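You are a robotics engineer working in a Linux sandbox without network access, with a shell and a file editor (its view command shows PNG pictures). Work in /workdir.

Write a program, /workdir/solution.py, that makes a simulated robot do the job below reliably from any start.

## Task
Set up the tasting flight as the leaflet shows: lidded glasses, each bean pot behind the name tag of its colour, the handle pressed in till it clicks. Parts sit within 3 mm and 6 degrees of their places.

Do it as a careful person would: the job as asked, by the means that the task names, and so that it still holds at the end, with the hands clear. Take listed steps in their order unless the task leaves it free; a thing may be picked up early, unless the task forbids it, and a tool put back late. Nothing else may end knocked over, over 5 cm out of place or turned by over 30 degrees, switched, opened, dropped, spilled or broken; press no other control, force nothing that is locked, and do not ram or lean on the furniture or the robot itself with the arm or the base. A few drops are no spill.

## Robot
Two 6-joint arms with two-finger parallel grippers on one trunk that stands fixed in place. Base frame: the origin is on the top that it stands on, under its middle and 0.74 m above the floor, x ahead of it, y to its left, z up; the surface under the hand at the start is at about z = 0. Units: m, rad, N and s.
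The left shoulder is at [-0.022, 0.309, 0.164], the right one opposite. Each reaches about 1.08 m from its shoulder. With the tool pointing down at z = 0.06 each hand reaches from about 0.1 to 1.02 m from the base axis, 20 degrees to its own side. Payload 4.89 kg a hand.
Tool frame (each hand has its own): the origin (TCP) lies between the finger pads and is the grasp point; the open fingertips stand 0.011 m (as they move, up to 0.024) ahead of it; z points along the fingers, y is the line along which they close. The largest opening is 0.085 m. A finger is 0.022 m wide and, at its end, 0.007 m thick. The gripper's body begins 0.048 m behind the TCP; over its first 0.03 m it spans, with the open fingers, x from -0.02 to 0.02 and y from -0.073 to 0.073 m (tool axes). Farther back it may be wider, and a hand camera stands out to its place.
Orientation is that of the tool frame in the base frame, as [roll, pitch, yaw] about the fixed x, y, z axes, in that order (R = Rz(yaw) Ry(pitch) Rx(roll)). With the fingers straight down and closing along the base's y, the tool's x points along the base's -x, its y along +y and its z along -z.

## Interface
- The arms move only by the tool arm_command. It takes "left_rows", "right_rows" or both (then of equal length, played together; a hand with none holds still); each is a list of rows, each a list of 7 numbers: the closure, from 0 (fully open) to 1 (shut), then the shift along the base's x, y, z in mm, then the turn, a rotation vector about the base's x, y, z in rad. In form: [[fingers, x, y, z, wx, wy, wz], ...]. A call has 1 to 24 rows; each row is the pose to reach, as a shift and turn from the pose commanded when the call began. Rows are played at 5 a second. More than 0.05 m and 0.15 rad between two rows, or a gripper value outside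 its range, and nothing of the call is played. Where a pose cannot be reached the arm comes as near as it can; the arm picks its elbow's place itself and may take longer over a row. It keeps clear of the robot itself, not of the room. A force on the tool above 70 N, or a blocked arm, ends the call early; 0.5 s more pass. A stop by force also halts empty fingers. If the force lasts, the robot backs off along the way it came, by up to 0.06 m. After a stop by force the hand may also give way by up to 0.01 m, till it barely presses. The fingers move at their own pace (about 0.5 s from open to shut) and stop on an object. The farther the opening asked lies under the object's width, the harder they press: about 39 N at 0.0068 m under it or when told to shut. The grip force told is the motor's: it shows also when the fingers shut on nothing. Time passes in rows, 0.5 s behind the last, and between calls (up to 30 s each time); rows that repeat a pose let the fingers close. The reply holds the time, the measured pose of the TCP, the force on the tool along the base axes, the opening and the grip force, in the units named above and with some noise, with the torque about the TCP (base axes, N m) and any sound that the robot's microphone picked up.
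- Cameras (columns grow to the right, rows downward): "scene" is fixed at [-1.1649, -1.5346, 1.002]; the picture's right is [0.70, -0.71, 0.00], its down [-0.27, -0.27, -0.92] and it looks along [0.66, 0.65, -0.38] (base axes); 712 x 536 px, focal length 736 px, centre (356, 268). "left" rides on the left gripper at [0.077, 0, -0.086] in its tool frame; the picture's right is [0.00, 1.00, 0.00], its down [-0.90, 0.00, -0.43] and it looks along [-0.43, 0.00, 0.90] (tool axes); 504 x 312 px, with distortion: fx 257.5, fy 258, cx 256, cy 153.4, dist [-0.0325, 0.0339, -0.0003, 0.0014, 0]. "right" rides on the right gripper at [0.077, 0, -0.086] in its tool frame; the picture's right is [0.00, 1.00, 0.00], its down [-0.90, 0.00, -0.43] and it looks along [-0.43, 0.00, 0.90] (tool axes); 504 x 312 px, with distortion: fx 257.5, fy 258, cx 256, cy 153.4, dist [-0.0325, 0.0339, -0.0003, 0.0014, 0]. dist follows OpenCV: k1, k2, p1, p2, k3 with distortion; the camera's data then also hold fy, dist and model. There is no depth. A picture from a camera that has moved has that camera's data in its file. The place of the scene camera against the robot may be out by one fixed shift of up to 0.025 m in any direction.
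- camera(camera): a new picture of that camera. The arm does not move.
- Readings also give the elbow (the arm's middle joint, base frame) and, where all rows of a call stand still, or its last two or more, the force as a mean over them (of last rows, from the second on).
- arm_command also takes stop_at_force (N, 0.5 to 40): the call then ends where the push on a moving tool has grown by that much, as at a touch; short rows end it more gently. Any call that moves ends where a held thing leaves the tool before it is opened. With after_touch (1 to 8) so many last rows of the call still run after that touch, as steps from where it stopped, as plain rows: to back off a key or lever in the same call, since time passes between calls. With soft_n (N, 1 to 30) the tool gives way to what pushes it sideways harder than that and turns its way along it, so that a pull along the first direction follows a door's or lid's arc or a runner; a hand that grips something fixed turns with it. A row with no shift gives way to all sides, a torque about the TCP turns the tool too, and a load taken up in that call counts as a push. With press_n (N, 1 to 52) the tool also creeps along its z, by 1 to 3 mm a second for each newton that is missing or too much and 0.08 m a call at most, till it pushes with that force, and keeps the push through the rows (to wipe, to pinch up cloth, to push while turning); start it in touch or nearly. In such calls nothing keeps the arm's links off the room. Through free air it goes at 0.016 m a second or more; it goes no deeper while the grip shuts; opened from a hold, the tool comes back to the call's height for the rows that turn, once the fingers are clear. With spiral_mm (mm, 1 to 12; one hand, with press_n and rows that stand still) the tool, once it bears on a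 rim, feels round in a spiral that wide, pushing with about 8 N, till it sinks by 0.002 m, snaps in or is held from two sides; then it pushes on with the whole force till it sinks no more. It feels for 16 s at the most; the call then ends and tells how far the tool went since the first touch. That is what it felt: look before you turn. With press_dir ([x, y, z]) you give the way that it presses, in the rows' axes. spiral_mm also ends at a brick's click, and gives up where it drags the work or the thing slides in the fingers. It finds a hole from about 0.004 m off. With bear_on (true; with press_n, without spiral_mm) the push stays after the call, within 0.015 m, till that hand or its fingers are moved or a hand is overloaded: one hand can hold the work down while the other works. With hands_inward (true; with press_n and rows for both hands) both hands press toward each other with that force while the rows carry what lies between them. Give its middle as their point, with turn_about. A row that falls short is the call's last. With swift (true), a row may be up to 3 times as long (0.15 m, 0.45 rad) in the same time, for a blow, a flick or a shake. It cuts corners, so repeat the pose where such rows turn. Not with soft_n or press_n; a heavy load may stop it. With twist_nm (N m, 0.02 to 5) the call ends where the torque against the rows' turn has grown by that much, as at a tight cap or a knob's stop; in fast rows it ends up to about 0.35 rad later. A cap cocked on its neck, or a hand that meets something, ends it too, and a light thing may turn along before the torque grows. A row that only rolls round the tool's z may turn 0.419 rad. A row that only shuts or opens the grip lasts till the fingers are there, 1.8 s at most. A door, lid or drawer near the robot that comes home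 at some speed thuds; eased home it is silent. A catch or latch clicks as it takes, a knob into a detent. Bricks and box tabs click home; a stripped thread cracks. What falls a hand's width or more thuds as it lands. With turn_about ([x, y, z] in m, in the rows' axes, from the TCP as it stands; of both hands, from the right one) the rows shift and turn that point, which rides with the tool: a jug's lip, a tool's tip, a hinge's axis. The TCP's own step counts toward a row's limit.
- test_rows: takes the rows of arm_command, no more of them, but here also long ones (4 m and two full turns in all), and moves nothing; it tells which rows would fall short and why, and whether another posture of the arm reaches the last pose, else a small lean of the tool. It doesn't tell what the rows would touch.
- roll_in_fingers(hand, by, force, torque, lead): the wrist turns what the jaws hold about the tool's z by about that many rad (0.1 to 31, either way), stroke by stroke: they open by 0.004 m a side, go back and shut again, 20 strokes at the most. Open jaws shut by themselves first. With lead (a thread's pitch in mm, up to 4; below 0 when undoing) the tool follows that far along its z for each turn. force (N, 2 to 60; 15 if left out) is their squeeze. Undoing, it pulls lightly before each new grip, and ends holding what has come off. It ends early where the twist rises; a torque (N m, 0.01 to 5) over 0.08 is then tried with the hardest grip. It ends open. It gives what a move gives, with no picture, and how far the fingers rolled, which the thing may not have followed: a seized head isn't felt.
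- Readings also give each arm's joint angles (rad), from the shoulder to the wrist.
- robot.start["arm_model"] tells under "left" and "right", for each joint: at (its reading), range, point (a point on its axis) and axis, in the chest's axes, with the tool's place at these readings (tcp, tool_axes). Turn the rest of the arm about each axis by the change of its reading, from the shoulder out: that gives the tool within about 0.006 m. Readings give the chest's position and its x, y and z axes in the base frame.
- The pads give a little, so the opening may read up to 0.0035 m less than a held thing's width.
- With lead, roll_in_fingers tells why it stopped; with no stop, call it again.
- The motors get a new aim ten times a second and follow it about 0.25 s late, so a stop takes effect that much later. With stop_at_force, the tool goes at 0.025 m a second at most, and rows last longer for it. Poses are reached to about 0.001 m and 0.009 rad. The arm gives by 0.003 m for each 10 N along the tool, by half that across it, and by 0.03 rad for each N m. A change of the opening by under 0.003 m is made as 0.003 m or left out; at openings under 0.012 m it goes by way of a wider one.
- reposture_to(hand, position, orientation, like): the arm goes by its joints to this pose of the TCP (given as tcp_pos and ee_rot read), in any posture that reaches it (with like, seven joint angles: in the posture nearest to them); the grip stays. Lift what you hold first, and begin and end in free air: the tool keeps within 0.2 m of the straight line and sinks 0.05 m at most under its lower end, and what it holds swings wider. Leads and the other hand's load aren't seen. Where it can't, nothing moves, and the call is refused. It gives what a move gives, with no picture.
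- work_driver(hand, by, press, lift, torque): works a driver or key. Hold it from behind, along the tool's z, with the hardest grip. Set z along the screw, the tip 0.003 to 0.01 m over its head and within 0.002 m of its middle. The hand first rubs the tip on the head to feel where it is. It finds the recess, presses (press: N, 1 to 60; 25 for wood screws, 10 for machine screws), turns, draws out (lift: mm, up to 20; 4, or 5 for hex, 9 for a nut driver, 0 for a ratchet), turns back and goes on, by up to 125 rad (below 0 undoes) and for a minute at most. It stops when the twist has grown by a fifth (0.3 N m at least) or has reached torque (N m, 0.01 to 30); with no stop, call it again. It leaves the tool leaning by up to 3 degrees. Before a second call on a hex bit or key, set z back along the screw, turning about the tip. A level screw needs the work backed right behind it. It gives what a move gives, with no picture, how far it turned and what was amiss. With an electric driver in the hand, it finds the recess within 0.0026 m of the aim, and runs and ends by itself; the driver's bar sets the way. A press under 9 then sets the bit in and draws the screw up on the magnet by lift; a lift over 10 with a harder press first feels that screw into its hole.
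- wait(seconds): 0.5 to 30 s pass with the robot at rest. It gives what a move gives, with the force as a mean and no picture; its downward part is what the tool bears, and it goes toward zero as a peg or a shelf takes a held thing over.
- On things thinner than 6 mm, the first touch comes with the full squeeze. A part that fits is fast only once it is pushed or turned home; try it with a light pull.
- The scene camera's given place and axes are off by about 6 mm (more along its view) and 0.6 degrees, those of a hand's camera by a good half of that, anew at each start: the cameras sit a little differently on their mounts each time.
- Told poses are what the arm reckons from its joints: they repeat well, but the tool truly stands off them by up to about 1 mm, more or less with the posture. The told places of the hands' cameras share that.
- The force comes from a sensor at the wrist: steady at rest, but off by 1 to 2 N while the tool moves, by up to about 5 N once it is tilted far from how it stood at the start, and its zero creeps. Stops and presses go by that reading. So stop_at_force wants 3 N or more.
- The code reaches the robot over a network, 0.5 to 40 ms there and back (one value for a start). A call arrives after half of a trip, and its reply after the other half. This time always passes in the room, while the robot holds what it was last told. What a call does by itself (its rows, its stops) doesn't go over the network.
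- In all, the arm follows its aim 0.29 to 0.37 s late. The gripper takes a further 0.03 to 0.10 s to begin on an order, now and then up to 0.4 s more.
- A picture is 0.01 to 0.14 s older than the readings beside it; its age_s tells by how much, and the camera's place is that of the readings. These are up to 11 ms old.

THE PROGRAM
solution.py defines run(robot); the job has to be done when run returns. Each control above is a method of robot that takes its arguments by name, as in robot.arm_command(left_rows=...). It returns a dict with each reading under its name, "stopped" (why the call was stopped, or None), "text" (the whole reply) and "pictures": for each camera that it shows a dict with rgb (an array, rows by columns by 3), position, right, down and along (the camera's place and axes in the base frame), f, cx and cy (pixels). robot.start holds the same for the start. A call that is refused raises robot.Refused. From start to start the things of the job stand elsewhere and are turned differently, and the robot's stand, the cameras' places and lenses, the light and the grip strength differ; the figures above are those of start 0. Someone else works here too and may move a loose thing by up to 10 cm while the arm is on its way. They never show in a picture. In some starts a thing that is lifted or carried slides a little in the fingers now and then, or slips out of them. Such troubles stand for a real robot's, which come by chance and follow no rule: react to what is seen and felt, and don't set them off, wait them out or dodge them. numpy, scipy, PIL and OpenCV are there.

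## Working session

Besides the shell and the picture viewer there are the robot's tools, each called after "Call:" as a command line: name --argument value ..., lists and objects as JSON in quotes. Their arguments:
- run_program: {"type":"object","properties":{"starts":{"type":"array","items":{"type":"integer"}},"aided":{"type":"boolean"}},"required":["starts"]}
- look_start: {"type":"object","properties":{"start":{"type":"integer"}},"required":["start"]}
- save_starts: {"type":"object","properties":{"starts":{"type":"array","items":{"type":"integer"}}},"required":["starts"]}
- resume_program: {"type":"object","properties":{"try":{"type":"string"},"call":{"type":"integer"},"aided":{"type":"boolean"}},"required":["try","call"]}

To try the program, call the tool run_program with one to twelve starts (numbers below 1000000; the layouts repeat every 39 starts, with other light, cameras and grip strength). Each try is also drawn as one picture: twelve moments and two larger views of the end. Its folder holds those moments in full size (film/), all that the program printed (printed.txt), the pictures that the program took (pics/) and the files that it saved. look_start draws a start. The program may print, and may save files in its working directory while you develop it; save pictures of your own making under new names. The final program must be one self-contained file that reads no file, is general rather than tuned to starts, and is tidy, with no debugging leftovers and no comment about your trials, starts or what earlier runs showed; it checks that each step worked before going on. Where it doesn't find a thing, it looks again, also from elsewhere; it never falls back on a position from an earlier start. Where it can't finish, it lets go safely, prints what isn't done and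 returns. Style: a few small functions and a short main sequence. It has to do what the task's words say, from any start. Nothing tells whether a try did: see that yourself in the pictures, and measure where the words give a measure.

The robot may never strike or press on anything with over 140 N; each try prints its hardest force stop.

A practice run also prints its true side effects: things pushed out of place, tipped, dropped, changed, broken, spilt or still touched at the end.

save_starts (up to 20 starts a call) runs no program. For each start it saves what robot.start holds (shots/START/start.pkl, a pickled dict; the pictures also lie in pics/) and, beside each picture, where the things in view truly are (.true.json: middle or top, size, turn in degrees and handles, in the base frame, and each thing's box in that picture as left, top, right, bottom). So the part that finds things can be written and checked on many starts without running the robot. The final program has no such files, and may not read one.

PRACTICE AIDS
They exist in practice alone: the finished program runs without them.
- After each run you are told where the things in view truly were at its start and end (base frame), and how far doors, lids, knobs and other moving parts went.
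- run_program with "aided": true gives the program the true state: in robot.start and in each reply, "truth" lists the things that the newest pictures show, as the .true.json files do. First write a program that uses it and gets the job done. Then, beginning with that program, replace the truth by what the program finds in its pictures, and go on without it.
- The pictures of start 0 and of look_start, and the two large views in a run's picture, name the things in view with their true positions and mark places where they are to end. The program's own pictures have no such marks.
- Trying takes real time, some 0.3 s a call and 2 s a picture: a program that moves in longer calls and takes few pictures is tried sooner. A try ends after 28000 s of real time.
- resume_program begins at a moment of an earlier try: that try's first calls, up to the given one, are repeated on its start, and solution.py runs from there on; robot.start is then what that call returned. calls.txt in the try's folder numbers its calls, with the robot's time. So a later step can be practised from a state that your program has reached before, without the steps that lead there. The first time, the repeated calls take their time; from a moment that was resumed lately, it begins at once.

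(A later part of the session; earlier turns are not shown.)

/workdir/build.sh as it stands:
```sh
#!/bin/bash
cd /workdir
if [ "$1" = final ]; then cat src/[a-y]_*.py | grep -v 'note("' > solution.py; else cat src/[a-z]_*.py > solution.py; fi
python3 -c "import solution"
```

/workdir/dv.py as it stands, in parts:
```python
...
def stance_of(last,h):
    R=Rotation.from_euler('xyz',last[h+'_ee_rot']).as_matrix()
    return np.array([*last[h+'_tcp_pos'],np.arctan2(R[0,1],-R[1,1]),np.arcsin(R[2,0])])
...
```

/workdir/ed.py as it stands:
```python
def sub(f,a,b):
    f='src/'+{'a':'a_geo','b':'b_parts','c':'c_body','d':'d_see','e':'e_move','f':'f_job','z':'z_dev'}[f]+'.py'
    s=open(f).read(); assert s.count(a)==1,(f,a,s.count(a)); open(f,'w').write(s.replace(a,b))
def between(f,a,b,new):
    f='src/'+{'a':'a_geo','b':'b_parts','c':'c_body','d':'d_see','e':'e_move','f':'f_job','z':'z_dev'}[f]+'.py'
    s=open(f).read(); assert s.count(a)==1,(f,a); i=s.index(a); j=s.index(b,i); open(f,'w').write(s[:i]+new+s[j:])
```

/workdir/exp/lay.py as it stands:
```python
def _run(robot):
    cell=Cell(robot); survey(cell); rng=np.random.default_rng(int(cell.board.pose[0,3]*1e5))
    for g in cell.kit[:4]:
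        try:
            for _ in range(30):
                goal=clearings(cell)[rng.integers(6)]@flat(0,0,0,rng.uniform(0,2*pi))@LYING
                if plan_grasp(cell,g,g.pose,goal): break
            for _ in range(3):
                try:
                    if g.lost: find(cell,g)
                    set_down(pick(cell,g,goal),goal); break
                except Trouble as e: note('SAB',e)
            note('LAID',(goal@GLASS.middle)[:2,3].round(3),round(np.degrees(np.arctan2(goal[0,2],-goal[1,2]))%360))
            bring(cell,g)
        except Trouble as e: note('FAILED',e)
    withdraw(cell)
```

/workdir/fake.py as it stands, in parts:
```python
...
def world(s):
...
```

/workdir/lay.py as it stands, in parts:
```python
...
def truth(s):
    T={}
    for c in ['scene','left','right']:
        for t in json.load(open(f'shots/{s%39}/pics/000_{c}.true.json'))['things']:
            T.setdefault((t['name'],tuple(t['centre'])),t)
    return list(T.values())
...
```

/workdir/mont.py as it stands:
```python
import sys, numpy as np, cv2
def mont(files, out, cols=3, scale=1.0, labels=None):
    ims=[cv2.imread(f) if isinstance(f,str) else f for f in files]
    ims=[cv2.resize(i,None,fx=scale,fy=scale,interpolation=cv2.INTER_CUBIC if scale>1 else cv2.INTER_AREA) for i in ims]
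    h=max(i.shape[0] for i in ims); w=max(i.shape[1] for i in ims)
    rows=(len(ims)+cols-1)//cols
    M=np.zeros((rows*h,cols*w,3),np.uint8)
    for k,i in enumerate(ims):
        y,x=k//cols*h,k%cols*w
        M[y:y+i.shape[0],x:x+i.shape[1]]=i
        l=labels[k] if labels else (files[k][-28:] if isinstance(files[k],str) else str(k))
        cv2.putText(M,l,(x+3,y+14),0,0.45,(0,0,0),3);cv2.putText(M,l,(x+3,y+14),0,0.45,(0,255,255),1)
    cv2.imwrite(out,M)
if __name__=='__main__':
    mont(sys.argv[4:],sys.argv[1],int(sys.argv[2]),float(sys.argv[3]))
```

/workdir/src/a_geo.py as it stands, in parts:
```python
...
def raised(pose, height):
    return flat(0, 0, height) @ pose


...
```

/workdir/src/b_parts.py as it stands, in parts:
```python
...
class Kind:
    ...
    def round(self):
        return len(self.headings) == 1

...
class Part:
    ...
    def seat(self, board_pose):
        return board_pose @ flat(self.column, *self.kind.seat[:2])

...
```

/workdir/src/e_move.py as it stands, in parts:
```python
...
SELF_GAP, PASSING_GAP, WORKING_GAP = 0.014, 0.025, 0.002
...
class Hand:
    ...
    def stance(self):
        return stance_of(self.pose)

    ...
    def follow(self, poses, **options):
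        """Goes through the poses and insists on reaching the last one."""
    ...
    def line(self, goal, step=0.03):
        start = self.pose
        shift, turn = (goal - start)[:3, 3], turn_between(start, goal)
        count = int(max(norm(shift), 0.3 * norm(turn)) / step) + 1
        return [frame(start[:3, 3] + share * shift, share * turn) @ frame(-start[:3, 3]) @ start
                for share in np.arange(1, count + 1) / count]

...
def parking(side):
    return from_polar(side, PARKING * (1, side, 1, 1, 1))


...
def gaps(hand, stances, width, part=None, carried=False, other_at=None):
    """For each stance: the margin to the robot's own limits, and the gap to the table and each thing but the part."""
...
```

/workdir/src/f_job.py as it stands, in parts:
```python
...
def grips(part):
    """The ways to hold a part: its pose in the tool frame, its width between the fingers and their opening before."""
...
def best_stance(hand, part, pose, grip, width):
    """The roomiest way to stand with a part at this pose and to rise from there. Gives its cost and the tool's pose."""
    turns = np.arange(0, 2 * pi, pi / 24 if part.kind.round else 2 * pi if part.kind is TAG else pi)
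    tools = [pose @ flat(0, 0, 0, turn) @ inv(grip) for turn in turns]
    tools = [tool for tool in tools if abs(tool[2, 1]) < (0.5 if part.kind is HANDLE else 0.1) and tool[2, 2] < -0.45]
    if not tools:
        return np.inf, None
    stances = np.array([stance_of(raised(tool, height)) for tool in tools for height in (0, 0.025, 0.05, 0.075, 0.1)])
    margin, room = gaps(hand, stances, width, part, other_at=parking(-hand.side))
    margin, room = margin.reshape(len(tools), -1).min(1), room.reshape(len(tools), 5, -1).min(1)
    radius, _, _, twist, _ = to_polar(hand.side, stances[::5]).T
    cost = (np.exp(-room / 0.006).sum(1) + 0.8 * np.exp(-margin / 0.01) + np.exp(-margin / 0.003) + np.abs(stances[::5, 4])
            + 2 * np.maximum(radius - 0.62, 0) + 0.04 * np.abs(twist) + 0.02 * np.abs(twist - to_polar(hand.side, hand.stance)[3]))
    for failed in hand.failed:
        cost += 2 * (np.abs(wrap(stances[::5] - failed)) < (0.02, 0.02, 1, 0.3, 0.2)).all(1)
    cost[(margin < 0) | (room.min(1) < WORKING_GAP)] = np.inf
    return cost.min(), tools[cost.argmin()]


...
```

```bash
cd /workdir && python3 fake.py 031_start61 22; cat > t73.py <<'E'
from fake import *
cell=world('031_start61')
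for h in cell.hands: h.follow(h.line(raised(h.pose,max(0,.32-h.stance[2]))))
for p in cell.kit[:12]: p.seated,p.pose=True,p.seat(cell.board.pose)
for part in cell.kit[12:16]:
    print(part,part.seat(cell.board.pose)[:3,3])
    for (grip,w,o),hand in itertools.product(grips(part),cell.hands):
        tool=part.seat(cell.board.pose)@inv(grip)
        st=np.array([stance_of(raised(tool,h)) for h in (0,.025,.05,.075,.1)])
        m,r=gaps(hand,st,w+.012,part,other_at=parking(-hand.side))
        if m.min()>-.008 and r.min()>-.002: print('  ',hand.name,st[0,3:],(m*1000).round(1),round(r.min()*1000,1), round(best_stance(hand,part,part.pose,grip,o)[0],2))
    part.seated,part.pose=True,part.seat(cell.board.pose)
E
python3 t73.py; python3 - <<'E'
import sys; sys.path.insert(0,'/workdir')
from lay import truth
for s in range(39):
    b=[t for t in truth(s) if 'board' in t['name']]
    print(s,[round(x,3) for x in b[0]['centre'][:2]],b[0]['yaw'],end=' | ') if b else print(s,None)
E
```

```text
031_start61 r-0.15 r r l l l l l l l r r r(14,4) r+0.45(14,3) r-0.45(14,3) r(23,4) r+0.60 22.5 289
22 l r-0.15 r l l l l l l l r - r(14,4) r+0.45(14,3) r-0.45(14,3) r - 19.0 236
red tag [0.103 0.109 0.01 ]
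   left [-1.443  0.   ] [15.6 26.  26.  26.  26. ] 3.5 0.72
   right [-1.443  0.   ] [15.6 32.  44.5 51.3 58.5] 3.5 0.25
   left [1.698 0.   ] [39.6 47.2 49.9 57.  63.1] 3.5 0.62
   right [1.698 0.   ] [27.3 27.3 27.3 27.3 27.3] 3.5 0.27
   left [-1.443 -0.15 ] [ 9.9 20.7 20.7 20.7 20.7] 3.4 1.27
   right [-1.443 -0.15 ] [ 9.9 23.5 42.  50.8 57. ] 3.4 0.36
   left [ 1.698 -0.15 ] [23.2 40.2 56.2 61.  63.2] 3.4 0.76
   right [ 1.698 -0.15 ] [24.1 24.1 24.1 24.1 24.1] 3.4 0.49
   left [-1.443  0.15 ] [23.2 32.8 32.8 32.8 32.8] 3.4 0.86
   right [-1.443  0.15 ] [27.3 44.9 56.2 61.  63.2] 3.4 0.47
   left [1.698 0.15 ] [26.3 36.  44.  51.8 63.7] 3.4 1.18
   right [1.698 0.15 ] [26.3 30.9 30.9 30.9 30.9] 3.4 0.36
   left [-1.443 -0.3  ] [ 8.1 16.7 16.7 16.7 16.7] 3.2 inf
   right [-1.443 -0.3  ] [ 8.1 16.9 32.6 46.3 59.9] 3.2 0.51
   right [ 1.698 -0.3  ] [21.4 21.4 21.4 21.4 21.4] 3.2 0.69
   right [-1.443  0.3  ] [41.5 59.  62.3 60.6 63.4] 3.2 0.65
   left [1.698 0.3  ] [13.5 24.5 37.4 46.3 59.9] 3.2 inf
   right [1.698 0.3  ] [13.5 24.5 35.1 35.1 35.1] 3.2 0.5
   left [-1.443 -0.45 ] [ 1.7 10.8 13.6 13.6 13.6] 3.0 inf
   right [-1.443 -0.45 ] [ 1.7 10.8 22.2 39.3 54.7] 3.0 0.69
   right [ 1.698 -0.45 ] [19.2 19.2 19.2 19.2 19.2] 3.0 0.91
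   right [-1.443  0.45 ] [56.8 67.2 63.6 60.4 63.8] 3.0 0.86
   left [1.698 0.45 ] [ 1.7 13.  26.6 40.7 54.7] 3.0 inf
   right [1.698 0.45 ] [ 1.7 13.  26.6 39.7 39.7] 3.0 0.66
   right [ 1.698 -0.6  ] [17.3 17.3 17.3 17.3 17.3] 2.8 1.69
   right [-1.443  0.6  ] [42.8 56.4 63.1 60.4 64.3] 2.8 1.63
   right [ 1.698 -0.75 ] [-1.3 15.6 15.7 15.7 15.7] 2.6 2.03
   right [-1.443  0.75 ] [-1.3 15.6 32.9 49.6 64.8] 2.6 1.96
orange tag [0.112 0.039 0.01 ]
   left [ 1.698 -0.3  ] [-1.6 -0.6  1.7 11.8 17.4] 3.2 0.86
   right [ 1.698 -0.3  ] [-1.6 -0.6  1.7 11.8 17.4] 3.2 0.61
   left [-1.443  0.3  ] [-1.6 -0.6  1.7 11.8 17.4] 3.2 0.94
   right [-1.443  0.3  ] [-1.6 -0.6  1.7 11.8 17.4] 3.2 0.56
   left [ 1.698 -0.45 ] [-0.2  4.2  5.6 11.7 18.4] 3.0 1.09
   right [ 1.698 -0.45 ] [ 9.2  4.2  5.6 11.7 18.4] 3.0 0.84
   left [-1.443  0.45 ] [-0.2  4.2  5.6 11.7 18.4] 3.0 1.17
   right [-1.443  0.45 ] [ 9.2  4.2  5.6 11.7 18.4] 3.0 0.75
   right [ 1.698 -0.6  ] [19.2  9.2  9.4 11.8 19.3] 2.8 1.58
   right [-1.443  0.6  ] [19.2  9.2  9.4 11.8 19.3] 2.8 1.53
   right [ 1.698 -0.75 ] [19.5 14.2 12.9 11.9 19.3] 2.6 inf
   right [-1.443  0.75 ] [24.7 14.2 12.9 11.9 19.3] 2.6 inf
   right [ 1.698 -0.9  ] [17.2 18.  16.1 12.1 18. ] 2.4 inf
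   right [-1.443  0.9  ] [17.2 19.2 16.1 12.1 18.9] 2.4 inf
purple tag [ 0.121 -0.03   0.01 ]
   left [-1.443 -0.15 ] [-6.4  0.8  3.1  9.1  9.1] 3.4 0.76
   right [-1.443 -0.15 ] [-6.4  0.8  3.1 16.1 20.8] 3.4 0.34
   left [1.698 0.15 ] [-6.4  0.8  3.1 16.1 20.8] 3.4 0.66
   right [1.698 0.15 ] [-6.4  0.8  3.1 16.1 20.8] 3.4 0.36
   left [-1.443 -0.3  ] [4.5 5.4 7.  7.  7. ] 3.2 1.01
   right [-1.443 -0.3  ] [ 4.5  5.4  7.4 16.5 21.6] 3.2 0.49
   left [1.698 0.3  ] [ 4.5  5.4  7.4 16.5 21.6] 3.2 0.92
   right [1.698 0.3  ] [ 4.5  5.4  7.4 16.5 21.6] 3.2 0.5
   left [-1.443 -0.45 ] [5.3 5.3 5.3 5.3 5.3] 3.0 inf
   right [-1.443 -0.45 ] [15.3 10.3 11.6 16.5 22.5] 3.0 0.67
   left [1.698 0.45 ] [15.3 10.3 11.6 16.5 22.5] 3.0 inf
   right [1.698 0.45 ] [15.3 10.3 11.6 16.5 22.5] 3.0 0.66
   left [-1.443 -0.6  ] [3.9 3.9 3.9 3.9 3.9] 2.8 inf
   left [1.698 0.6  ] [24.4 15.3 15.5 16.5 23.4] 2.8 inf
   left [-1.443 -0.75 ] [2.8 2.8 2.8 2.8 2.8] 2.6 inf
   left [1.698 0.75 ] [30.  20.2 19.1 16.6 24.2] 2.6 inf
   left [-1.443 -0.9  ] [1.9 1.9 1.9 1.9 1.9] 2.4 inf
   left [1.698 0.9  ] [35.7 25.1 20.4 16.9 23.8] 2.4 inf
green tag [ 0.13 -0.1   0.01]
   left [-1.443  0.   ] [7.3 7.3 7.3 7.3 7.3] 3.5 0.5
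   right [-1.443  0.   ] [45.5 52.9 56.  62.7 69.2] 3.5 0.1
   left [1.698 0.   ] [19.1 34.7 54.1 62.7 69.2] 3.5 inf
   right [1.698 0.   ] [19.1 34.7 54.1 57.2 57.2] 3.5 inf
   left [-1.443 -0.15 ] [5.5 5.5 5.5 5.5 5.5] 3.4 0.72
   right [-1.443 -0.15 ] [39.2 55.3 62.3 67.2 69.3] 3.4 0.25
   left [ 1.698 -0.15 ] [12.2 25.4 43.5 57.4 69.7] 3.4 inf
   right [ 1.698 -0.15 ] [12.2 25.4 43.5 49.2 49.2] 3.4 inf
   left [-1.443  0.15 ] [9.5 9.5 9.5 9.5 9.5] 3.4 0.58
   right [-1.443  0.15 ] [32.1 41.6 50.1 57.4 69.7] 3.4 0.25
   left [1.698 0.15 ] [31.4 48.3 62.3 67.2 69.3] 3.4 0.73
   right [1.698 0.15 ] [31.4 48.3 62.3 67.2 67.2] 3.4 0.37
   left [-1.443 -0.3  ] [3.9 3.9 3.9 3.9 3.9] 3.2 1.56
   right [-1.443 -0.3  ] [ 0.2 17.9 37.1 57.4 69.5] 3.2 0.41
   left [ 1.698 -0.3  ] [ 5.6 14.7 30.8 50.6 64.8] 3.2 inf
   right [ 1.698 -0.3  ] [ 5.6 14.7 30.8 42.8 42.8] 3.2 inf
   left [-1.443  0.3  ] [12. 12. 12. 12. 12.] 3.2 0.84
   right [-1.443  0.3  ] [19.  30.1 42.2 51.9 64.8] 3.2 0.58
   left [1.698 0.3  ] [46.1 62.9 68.3 66.8 69.5] 3.2 1.47
   right [1.698 0.3  ] [ 0.2 17.9 37.1 57.4 69.5] 3.2 0.42
   left [-1.443 -0.45 ] [2.6 2.6 2.6 2.6 2.6] 3.0 inf
   left [ 1.698 -0.45 ] [ 4.8  7.3 19.3 36.9 57.5] 3.0 inf
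   right [ 1.698 -0.45 ] [ 4.8  7.3 19.3 36.9 37.7] 3.0 inf
   left [-1.443  0.45 ] [ 6.9 14.8 14.8 14.8 14.8] 3.0 inf
   right [-1.443  0.45 ] [ 6.9 18.6 31.3 46.3 59.6] 3.0 inf
   left [1.698 0.45 ] [61.8 73.3 69.7 66.7 69.8] 3.0 inf
   left [-1.443 -0.6  ] [1.5 1.5 1.5 1.5 1.5] 2.8 inf
   left [ 1.698 -0.6  ] [-3.5  5.6 10.9 24.5 42.9] 2.8 inf
   right [ 1.698 -0.6  ] [-3.5  5.6 10.9 24.5 33.6] 2.8 inf
   left [-1.443  0.6  ] [-3.5  7.2 17.9 17.9 17.9] 2.8 inf
   right [-1.443  0.6  ] [-3.5  7.2 20.1 38.4 54. ] 2.8 inf
   left [1.698 0.6  ] [68.9 77.5 69.2 66.7 70.3] 2.8 inf
   left [-1.443 -0.75 ] [0.6 0.6 0.6 0.6 0.6] 2.6 inf
   left [1.698 0.75 ] [32.5 46.5 60.5 66.9 70.8] 2.6 inf
   left [-1.443 -0.9  ] [-0.2 -0.2 -0.2 -0.2 -0.2] 2.4 inf
   left [1.698 0.9  ] [ 0.5 12.2 26.8 42.8 58.3] 2.4 inf
0 [0.265, -0.008] -85.0 | 1 [0.262, 0.096] -84.0 | 2 [0.231, 0.023] 81.0 | 3 [0.206, -0.171] -8.0 | 4 [0.285, 0.066] -115.0 | 5 [0.289, 0.153] -92.0 | 6 [0.253, -0.014] -75.0 | 7 [0.314, -0.032] -91.0 | 8 [0.255, 0.069] 51.0 | 9 [0.21, 0.083] 68.0 | 10 [0.299, -0.001] -97.0 | 11 [0.263, -0.065] 67.0 | 12 [0.271, -0.045] -79.0 | 13 [0.261, -0.106] 68.0 | 14 [0.269, 0.008] -123.0 | 15 [0.359, -0.049] -73.0 | 16 [0.315, 0.138] -95.0 | 17 [0.272, -0.043] 107.0 | 18 [0.261, 0.154] -103.0 | 19 [0.239, 0.049] 99.0 | 20 [0.27, 0.059] -102.0 | 21 [0.323, 0.025] -86.0 | 22 [0.17, 0.011] -83.0 | 23 [0.329, 0.063] -85.0 | 24 [0.258, -0.021] -105.0 | 25 [0.184, 0.199] 10.0 | 26 [0.304, -0.048] -75.0 | 27 [0.315, 0.038] -93.0 | 28 [0.294, -0.033] -77.0 | 29 [0.257, 0.035] -71.0 | 30 [0.247, 0.219] -5.0 | 31 [0.241, 0.011] -91.0 | 32 [0.291, -0.012] 103.0 | 33 [0.222, -0.203] 171.0 | 34 [0.233, -0.069] -98.0 | 35 [0.262, 0.12] 128.0 | 36 [0.271, 0.098] -121.0 | 37 [0.295, -0.059] 90.0 | 38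 [0.237, 0.14] -121.0 | 
```

```bash
cd /workdir; python3 - <<'E'
from ed import *
sub('f','''    cost[(margin < 0) | (room.min(1) < WORKING_GAP)] = np.inf
''','''    leeway = 0.003 if hand.load else 0  # a held part never lies quite as planned
    cost[np.minimum(margin, room.min(1) - WORKING_GAP) < -leeway] = np.inf
''')
E
./build.sh; grep -h "TROUBLE\|SLID\|DOUBT\|AUDIT\|AGAIN\|NOT FOUND" runs/0{18,20,24,28,30,31}*/notes.txt | sed 's/^\[[^]]*\] //; s/[-0-9.]\+//g; s/red \|green \|orange \|purple //g' | sort | uniq -c | sort -rn; grep "slipped out" runs/*/printed.txt | cut -c1-140
```

```text
     23 TROUBLE pot the pot is not where it was
     14 TROUBLE handle the handle did not go in
     12 TROUBLE glass the glass is not over its seat
     11 BOARD AGAIN 
     10 TROUBLE tag there is no room to set the tag in
     10 TROUBLE pot there is no room to take the pot
     10 TROUBLE pot the right hand did not arrive: right hand would fall short: row , , , ,  (row : the arm would meet the robot's body; short by  m and  rad; another posture of the arm reaches the last pose)
     10 TROUBLE lid the left hand did not arrive: stopped in row  (left hand): the arm was blocked (upper arm on something outside); the commanded pose is now the measuone
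      9 TROUBLE handle the handle is nowhere to be seen
      9 TROUBLE glass the glass is not where it was
      7 TROUBLE tag the tag slipped out of the fingers
      7 SLID pot 
      7 SLID glass 
      6 TROUBLE tag there is no room to take the tag
      5 TROUBLE handle the right hand met nothing on its way down
      5 TROUBLE glass the glass slipped out of the fingers
      5 NOT FOUND pot
      3 TROUBLE tag the tag is not where it was
      3 AUDIT ['lid']
      2 TROUBLE lid the lid is not where it was
      2 TROUBLE handle the handle is not over its seat
      1 TROUBLE tag the tag did not go in
      1 TROUBLE tag the right hand did not arrive: stopped in row  (right hand): the force on the tool changed by as much as was asked; the commanded pose now lies on the row's line, as far along as the tool got
      1 TROUBLE pot the right hand did not arrive: right hand would fall short: row ,  (row : the arm would meet the robot's body; short by  m and  rad; no clear posture reaches the last pose from here; it does with the tool turned by [, , ] rad about the base axes)
      1 TROUBLE pot the pot slipped out of the fingers
      1 TROUBLE lid the lid slipped out of the fingers
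      1 TROUBLE handle the handle does not sit right
      1 SLID tag 
      1 SLID lid 
      1 SLID   [  ] [     ]
      1 NOT FOUND glass
      1 DOUBT lid
      1 DOUBT handle
runs/010_start2/printed.txt:[211 p31] TROUBLE glass the glass slipped out of the fingers
runs/010_start6/printed.txt:[126 p16] TROUBLE glass the glass slipped out of the fingers
runs/010_start6/printed.txt:[152 p21] TROUBLE glass the glass slipped out of the fingers
runs/011_start17/printed.txt:[137 p17] TROUBLE glass the glass slipped out of the fingers
runs/011_start20/printed.txt:[830 p133] TROUBLE handle the handle slipped out of the fingers
runs/011_start5/printed.txt:[833 p133] TROUBLE handle the handle slipped out of the fingers
runs/018_start31/printed.txt:[200 p33] TROUBLE glass the glass slipped out of the fingers
runs/020_start73/printed.txt:[710 p106] TROUBLE green tag the green tag slipped out of the fingers
runs/024_start64/printed.txt:[141 p22] TROUBLE glass the glass slipped out of the fingers
runs/024_start64/printed.txt:[402 p50] TROUBLE glass the glass slipped out of the fingers
runs/024_start64/printed.txt:[509 p62] TROUBLE glass the glass slipped out of the fingers
runs/028_start42/printed.txt:[570 p105] TROUBLE purple tag the purple tag slipped out of the fingers
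runs/028_start44/printed.txt:[640 p104] TROUBLE purple tag the purple tag slipped out of the fingers
runs/028_start46/printed.txt:[379 p64] TROUBLE red pot the red pot slipped out of the fingers
runs/030_start48/printed.txt:[167 p22] TROUBLE glass the glass slipped out of the fingers
runs/030_start48/printed.txt:[653 p100] TROUBLE red tag the red tag slipped out of the fingers
runs/030_start48/printed.txt:[762 p112] TROUBLE red tag the red tag slipped out of the fingers
runs/030_start58/printed.txt:[544 p89] TROUBLE red tag the red tag slipped out of the fingers
runs/030_start59/printed.txt:[328 p52] TROUBLE lid the lid slipped out of the fingers
runs/031_start63/printed.txt:[605 p95] TROUBLE orange tag the orange tag slipped out of the fingers
```

```bash
cd /workdir && for r in 011_start20 011_start5; do grep -B8 -A3 "handle slipped" runs/$r/notes.txt runs/$r/printed.txt 2>/dev/null| cut -d: -f2- | cut -c1-200 | head -14; done; grep -B4 -A8 "pot slipped" runs/028_start46/notes.txt | cut -c1-200; grep -h "SLID" runs/0{18,20,24,28,30,31}*/notes.txt
```

```text
runs/011_start20/notes.txt-[740 p123] board 0.0712 [-1.5998  3.692 ] -0.0896
runs/011_start20/notes.txt-[740 p123] TROUBLE handle the handle is not over its seat
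runs/011_start20/notes.txt-[753 p126] board 0.0274 [1.599  5.3056] -0.0298
runs/011_start20/notes.txt-[753 p126] BOARD AGAIN 0.294
runs/011_start20/notes.txt-[785 p129] board 0.0147 [0.5851 0.0381] 0.0053
runs/011_start20/notes.txt-[785 p129] BOARD AGAIN 0.222
runs/011_start20/notes.txt-[820 p133] board 0.0491 [9.6089 5.7267] 0.0268
runs/011_start20/notes.txt-[820 p133] BOARD AGAIN 0.335
[830 p133] TROUBLE handle the handle slipped out of the fingers
runs/011_start20/notes.txt-[844 p136] board 0 [0. 0.] 0
runs/011_start20/notes.txt-[844 p136] BOARD AGAIN 0.32
runs/011_start20/notes.txt-[880 p139] board 0.0164 [ 5.818  -1.8602] -0.016
--
runs/011_start20/printed.txt-[703 p119] PRESSED snap [ 1.1626 -0.2037 -1.6833] [-5.2, -8.9, 51.0]
runs/011_start5/notes.txt-[742 p123] board 0.156 [-7.0423 -4.4248] 0.00226
runs/011_start5/notes.txt-[742 p123] TROUBLE handle the handle is not over its seat
runs/011_start5/notes.txt-[755 p126] board 0.0367 [3.2711 4.4366] -0.0591
runs/011_start5/notes.txt-[755 p126] BOARD AGAIN 0.191
runs/011_start5/notes.txt-[791 p129] board 0.00784 [-6.007   1.7353] 0.0227
runs/011_start5/notes.txt-[791 p129] BOARD AGAIN 0.142
runs/011_start5/notes.txt-[825 p133] board 0.0299 [-3.2837  2.51  ] 0.0178
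runs/011_start5/notes.txt-[825 p133] BOARD AGAIN 0.274
[833 p133] TROUBLE handle the handle slipped out of the fingers
runs/011_start5/notes.txt-[845 p136] board 0.0724 [3.6586 7.5001] -0.136
runs/011_start5/notes.txt-[845 p136] BOARD AGAIN 0.219
runs/011_start5/notes.txt-[884 p139] board 0.054 [-0.2716  9.1308] -0.0719
--
runs/011_start5/printed.txt-[704 p119] PRESSED snap [-0.606   0.1514 -2.1833] [-6.7, -9.4, 50.2]
[365 p62] check lid 0.975 [ 0.0289 -0.1853]
[369 p63] confirm red pot 0.791 [-0.2176 -0.6984] 0 [ 0.3532 -0.2944  0.1187  1.964  -0.    ]
[373 p64] confirm red pot 0.813 [ 0.1549 -0.0581] 0 [ 0.3539 -0.2946  0.0404  1.964  -0.002 ]
[376 p64] shut 0.0316 [ 0.2723 -0.2598 -0.116 ] [0.0052 0.0004 0.0005]
[379 p64] TROUBLE red pot the red pot slipped out of the fingers
[393 p67] search red pot 0.776 [ 0.3529 -0.294   0.016 ] [(0.0), (0.01), (0.12), (0.14), (0.15), (0.78)]
[414 p68] confirm red pot 0.859 [0.4152 0.1938] 0 [ 0.3529 -0.2936  0.119  -2.225   0.002 ]
[421 p68] shut 0.032 [-0.0175 -0.614   0.284 ] [-0.0022 -0.0029  0.0033]
[424 p69] load 0.851 [ 0.4422 -0.4146  0.    ] 0.838 [ 0.2732 -0.6378  0.2683]
[428 p70] load 0.894 [0.2646 0.1676 0.    ] 0.903 [-0.189   0.2057  0.3092]
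[428 p70] board 0.93 [-0.7137  0.4825] 0.00323
[432 p71] load 0.827 [ 0.0401 -0.1256  0.    ] 0.831 [-0.2169 -0.0648  0.4887]
[432 p71] board 0.938 [ 0.3364 -0.4362] 0.000716
[174 p28] SLID glass 6.4
[406 p73] SLID orange pot 3.16
[142 p23] SLID glass 11.2
[198 p32] SLID glass 2.58
[228 p35] SLID glass 19
[309 p48] SLID lid 6.07
[407 p73] SLID orange pot 9.32
[434 p77] SLID orange pot 2.62
[162 p28] SLID glass 3.38
[422 p77] SLID orange pot 3.79
[477 p77] SLID orange pot 2.53
[118 p18] SLID glass 3.24
[477 p73] SLID orange pot 2.98
[466 p76] SLID orange pot 2.76
[220 p31] SLID glass 2.74
[688 p109] SLID green tag 4.25
[661 p116] SLID 0.824 0.899 [ 1.0314 13.5695] [  0.9541 -12.2347  -3.1832]
```

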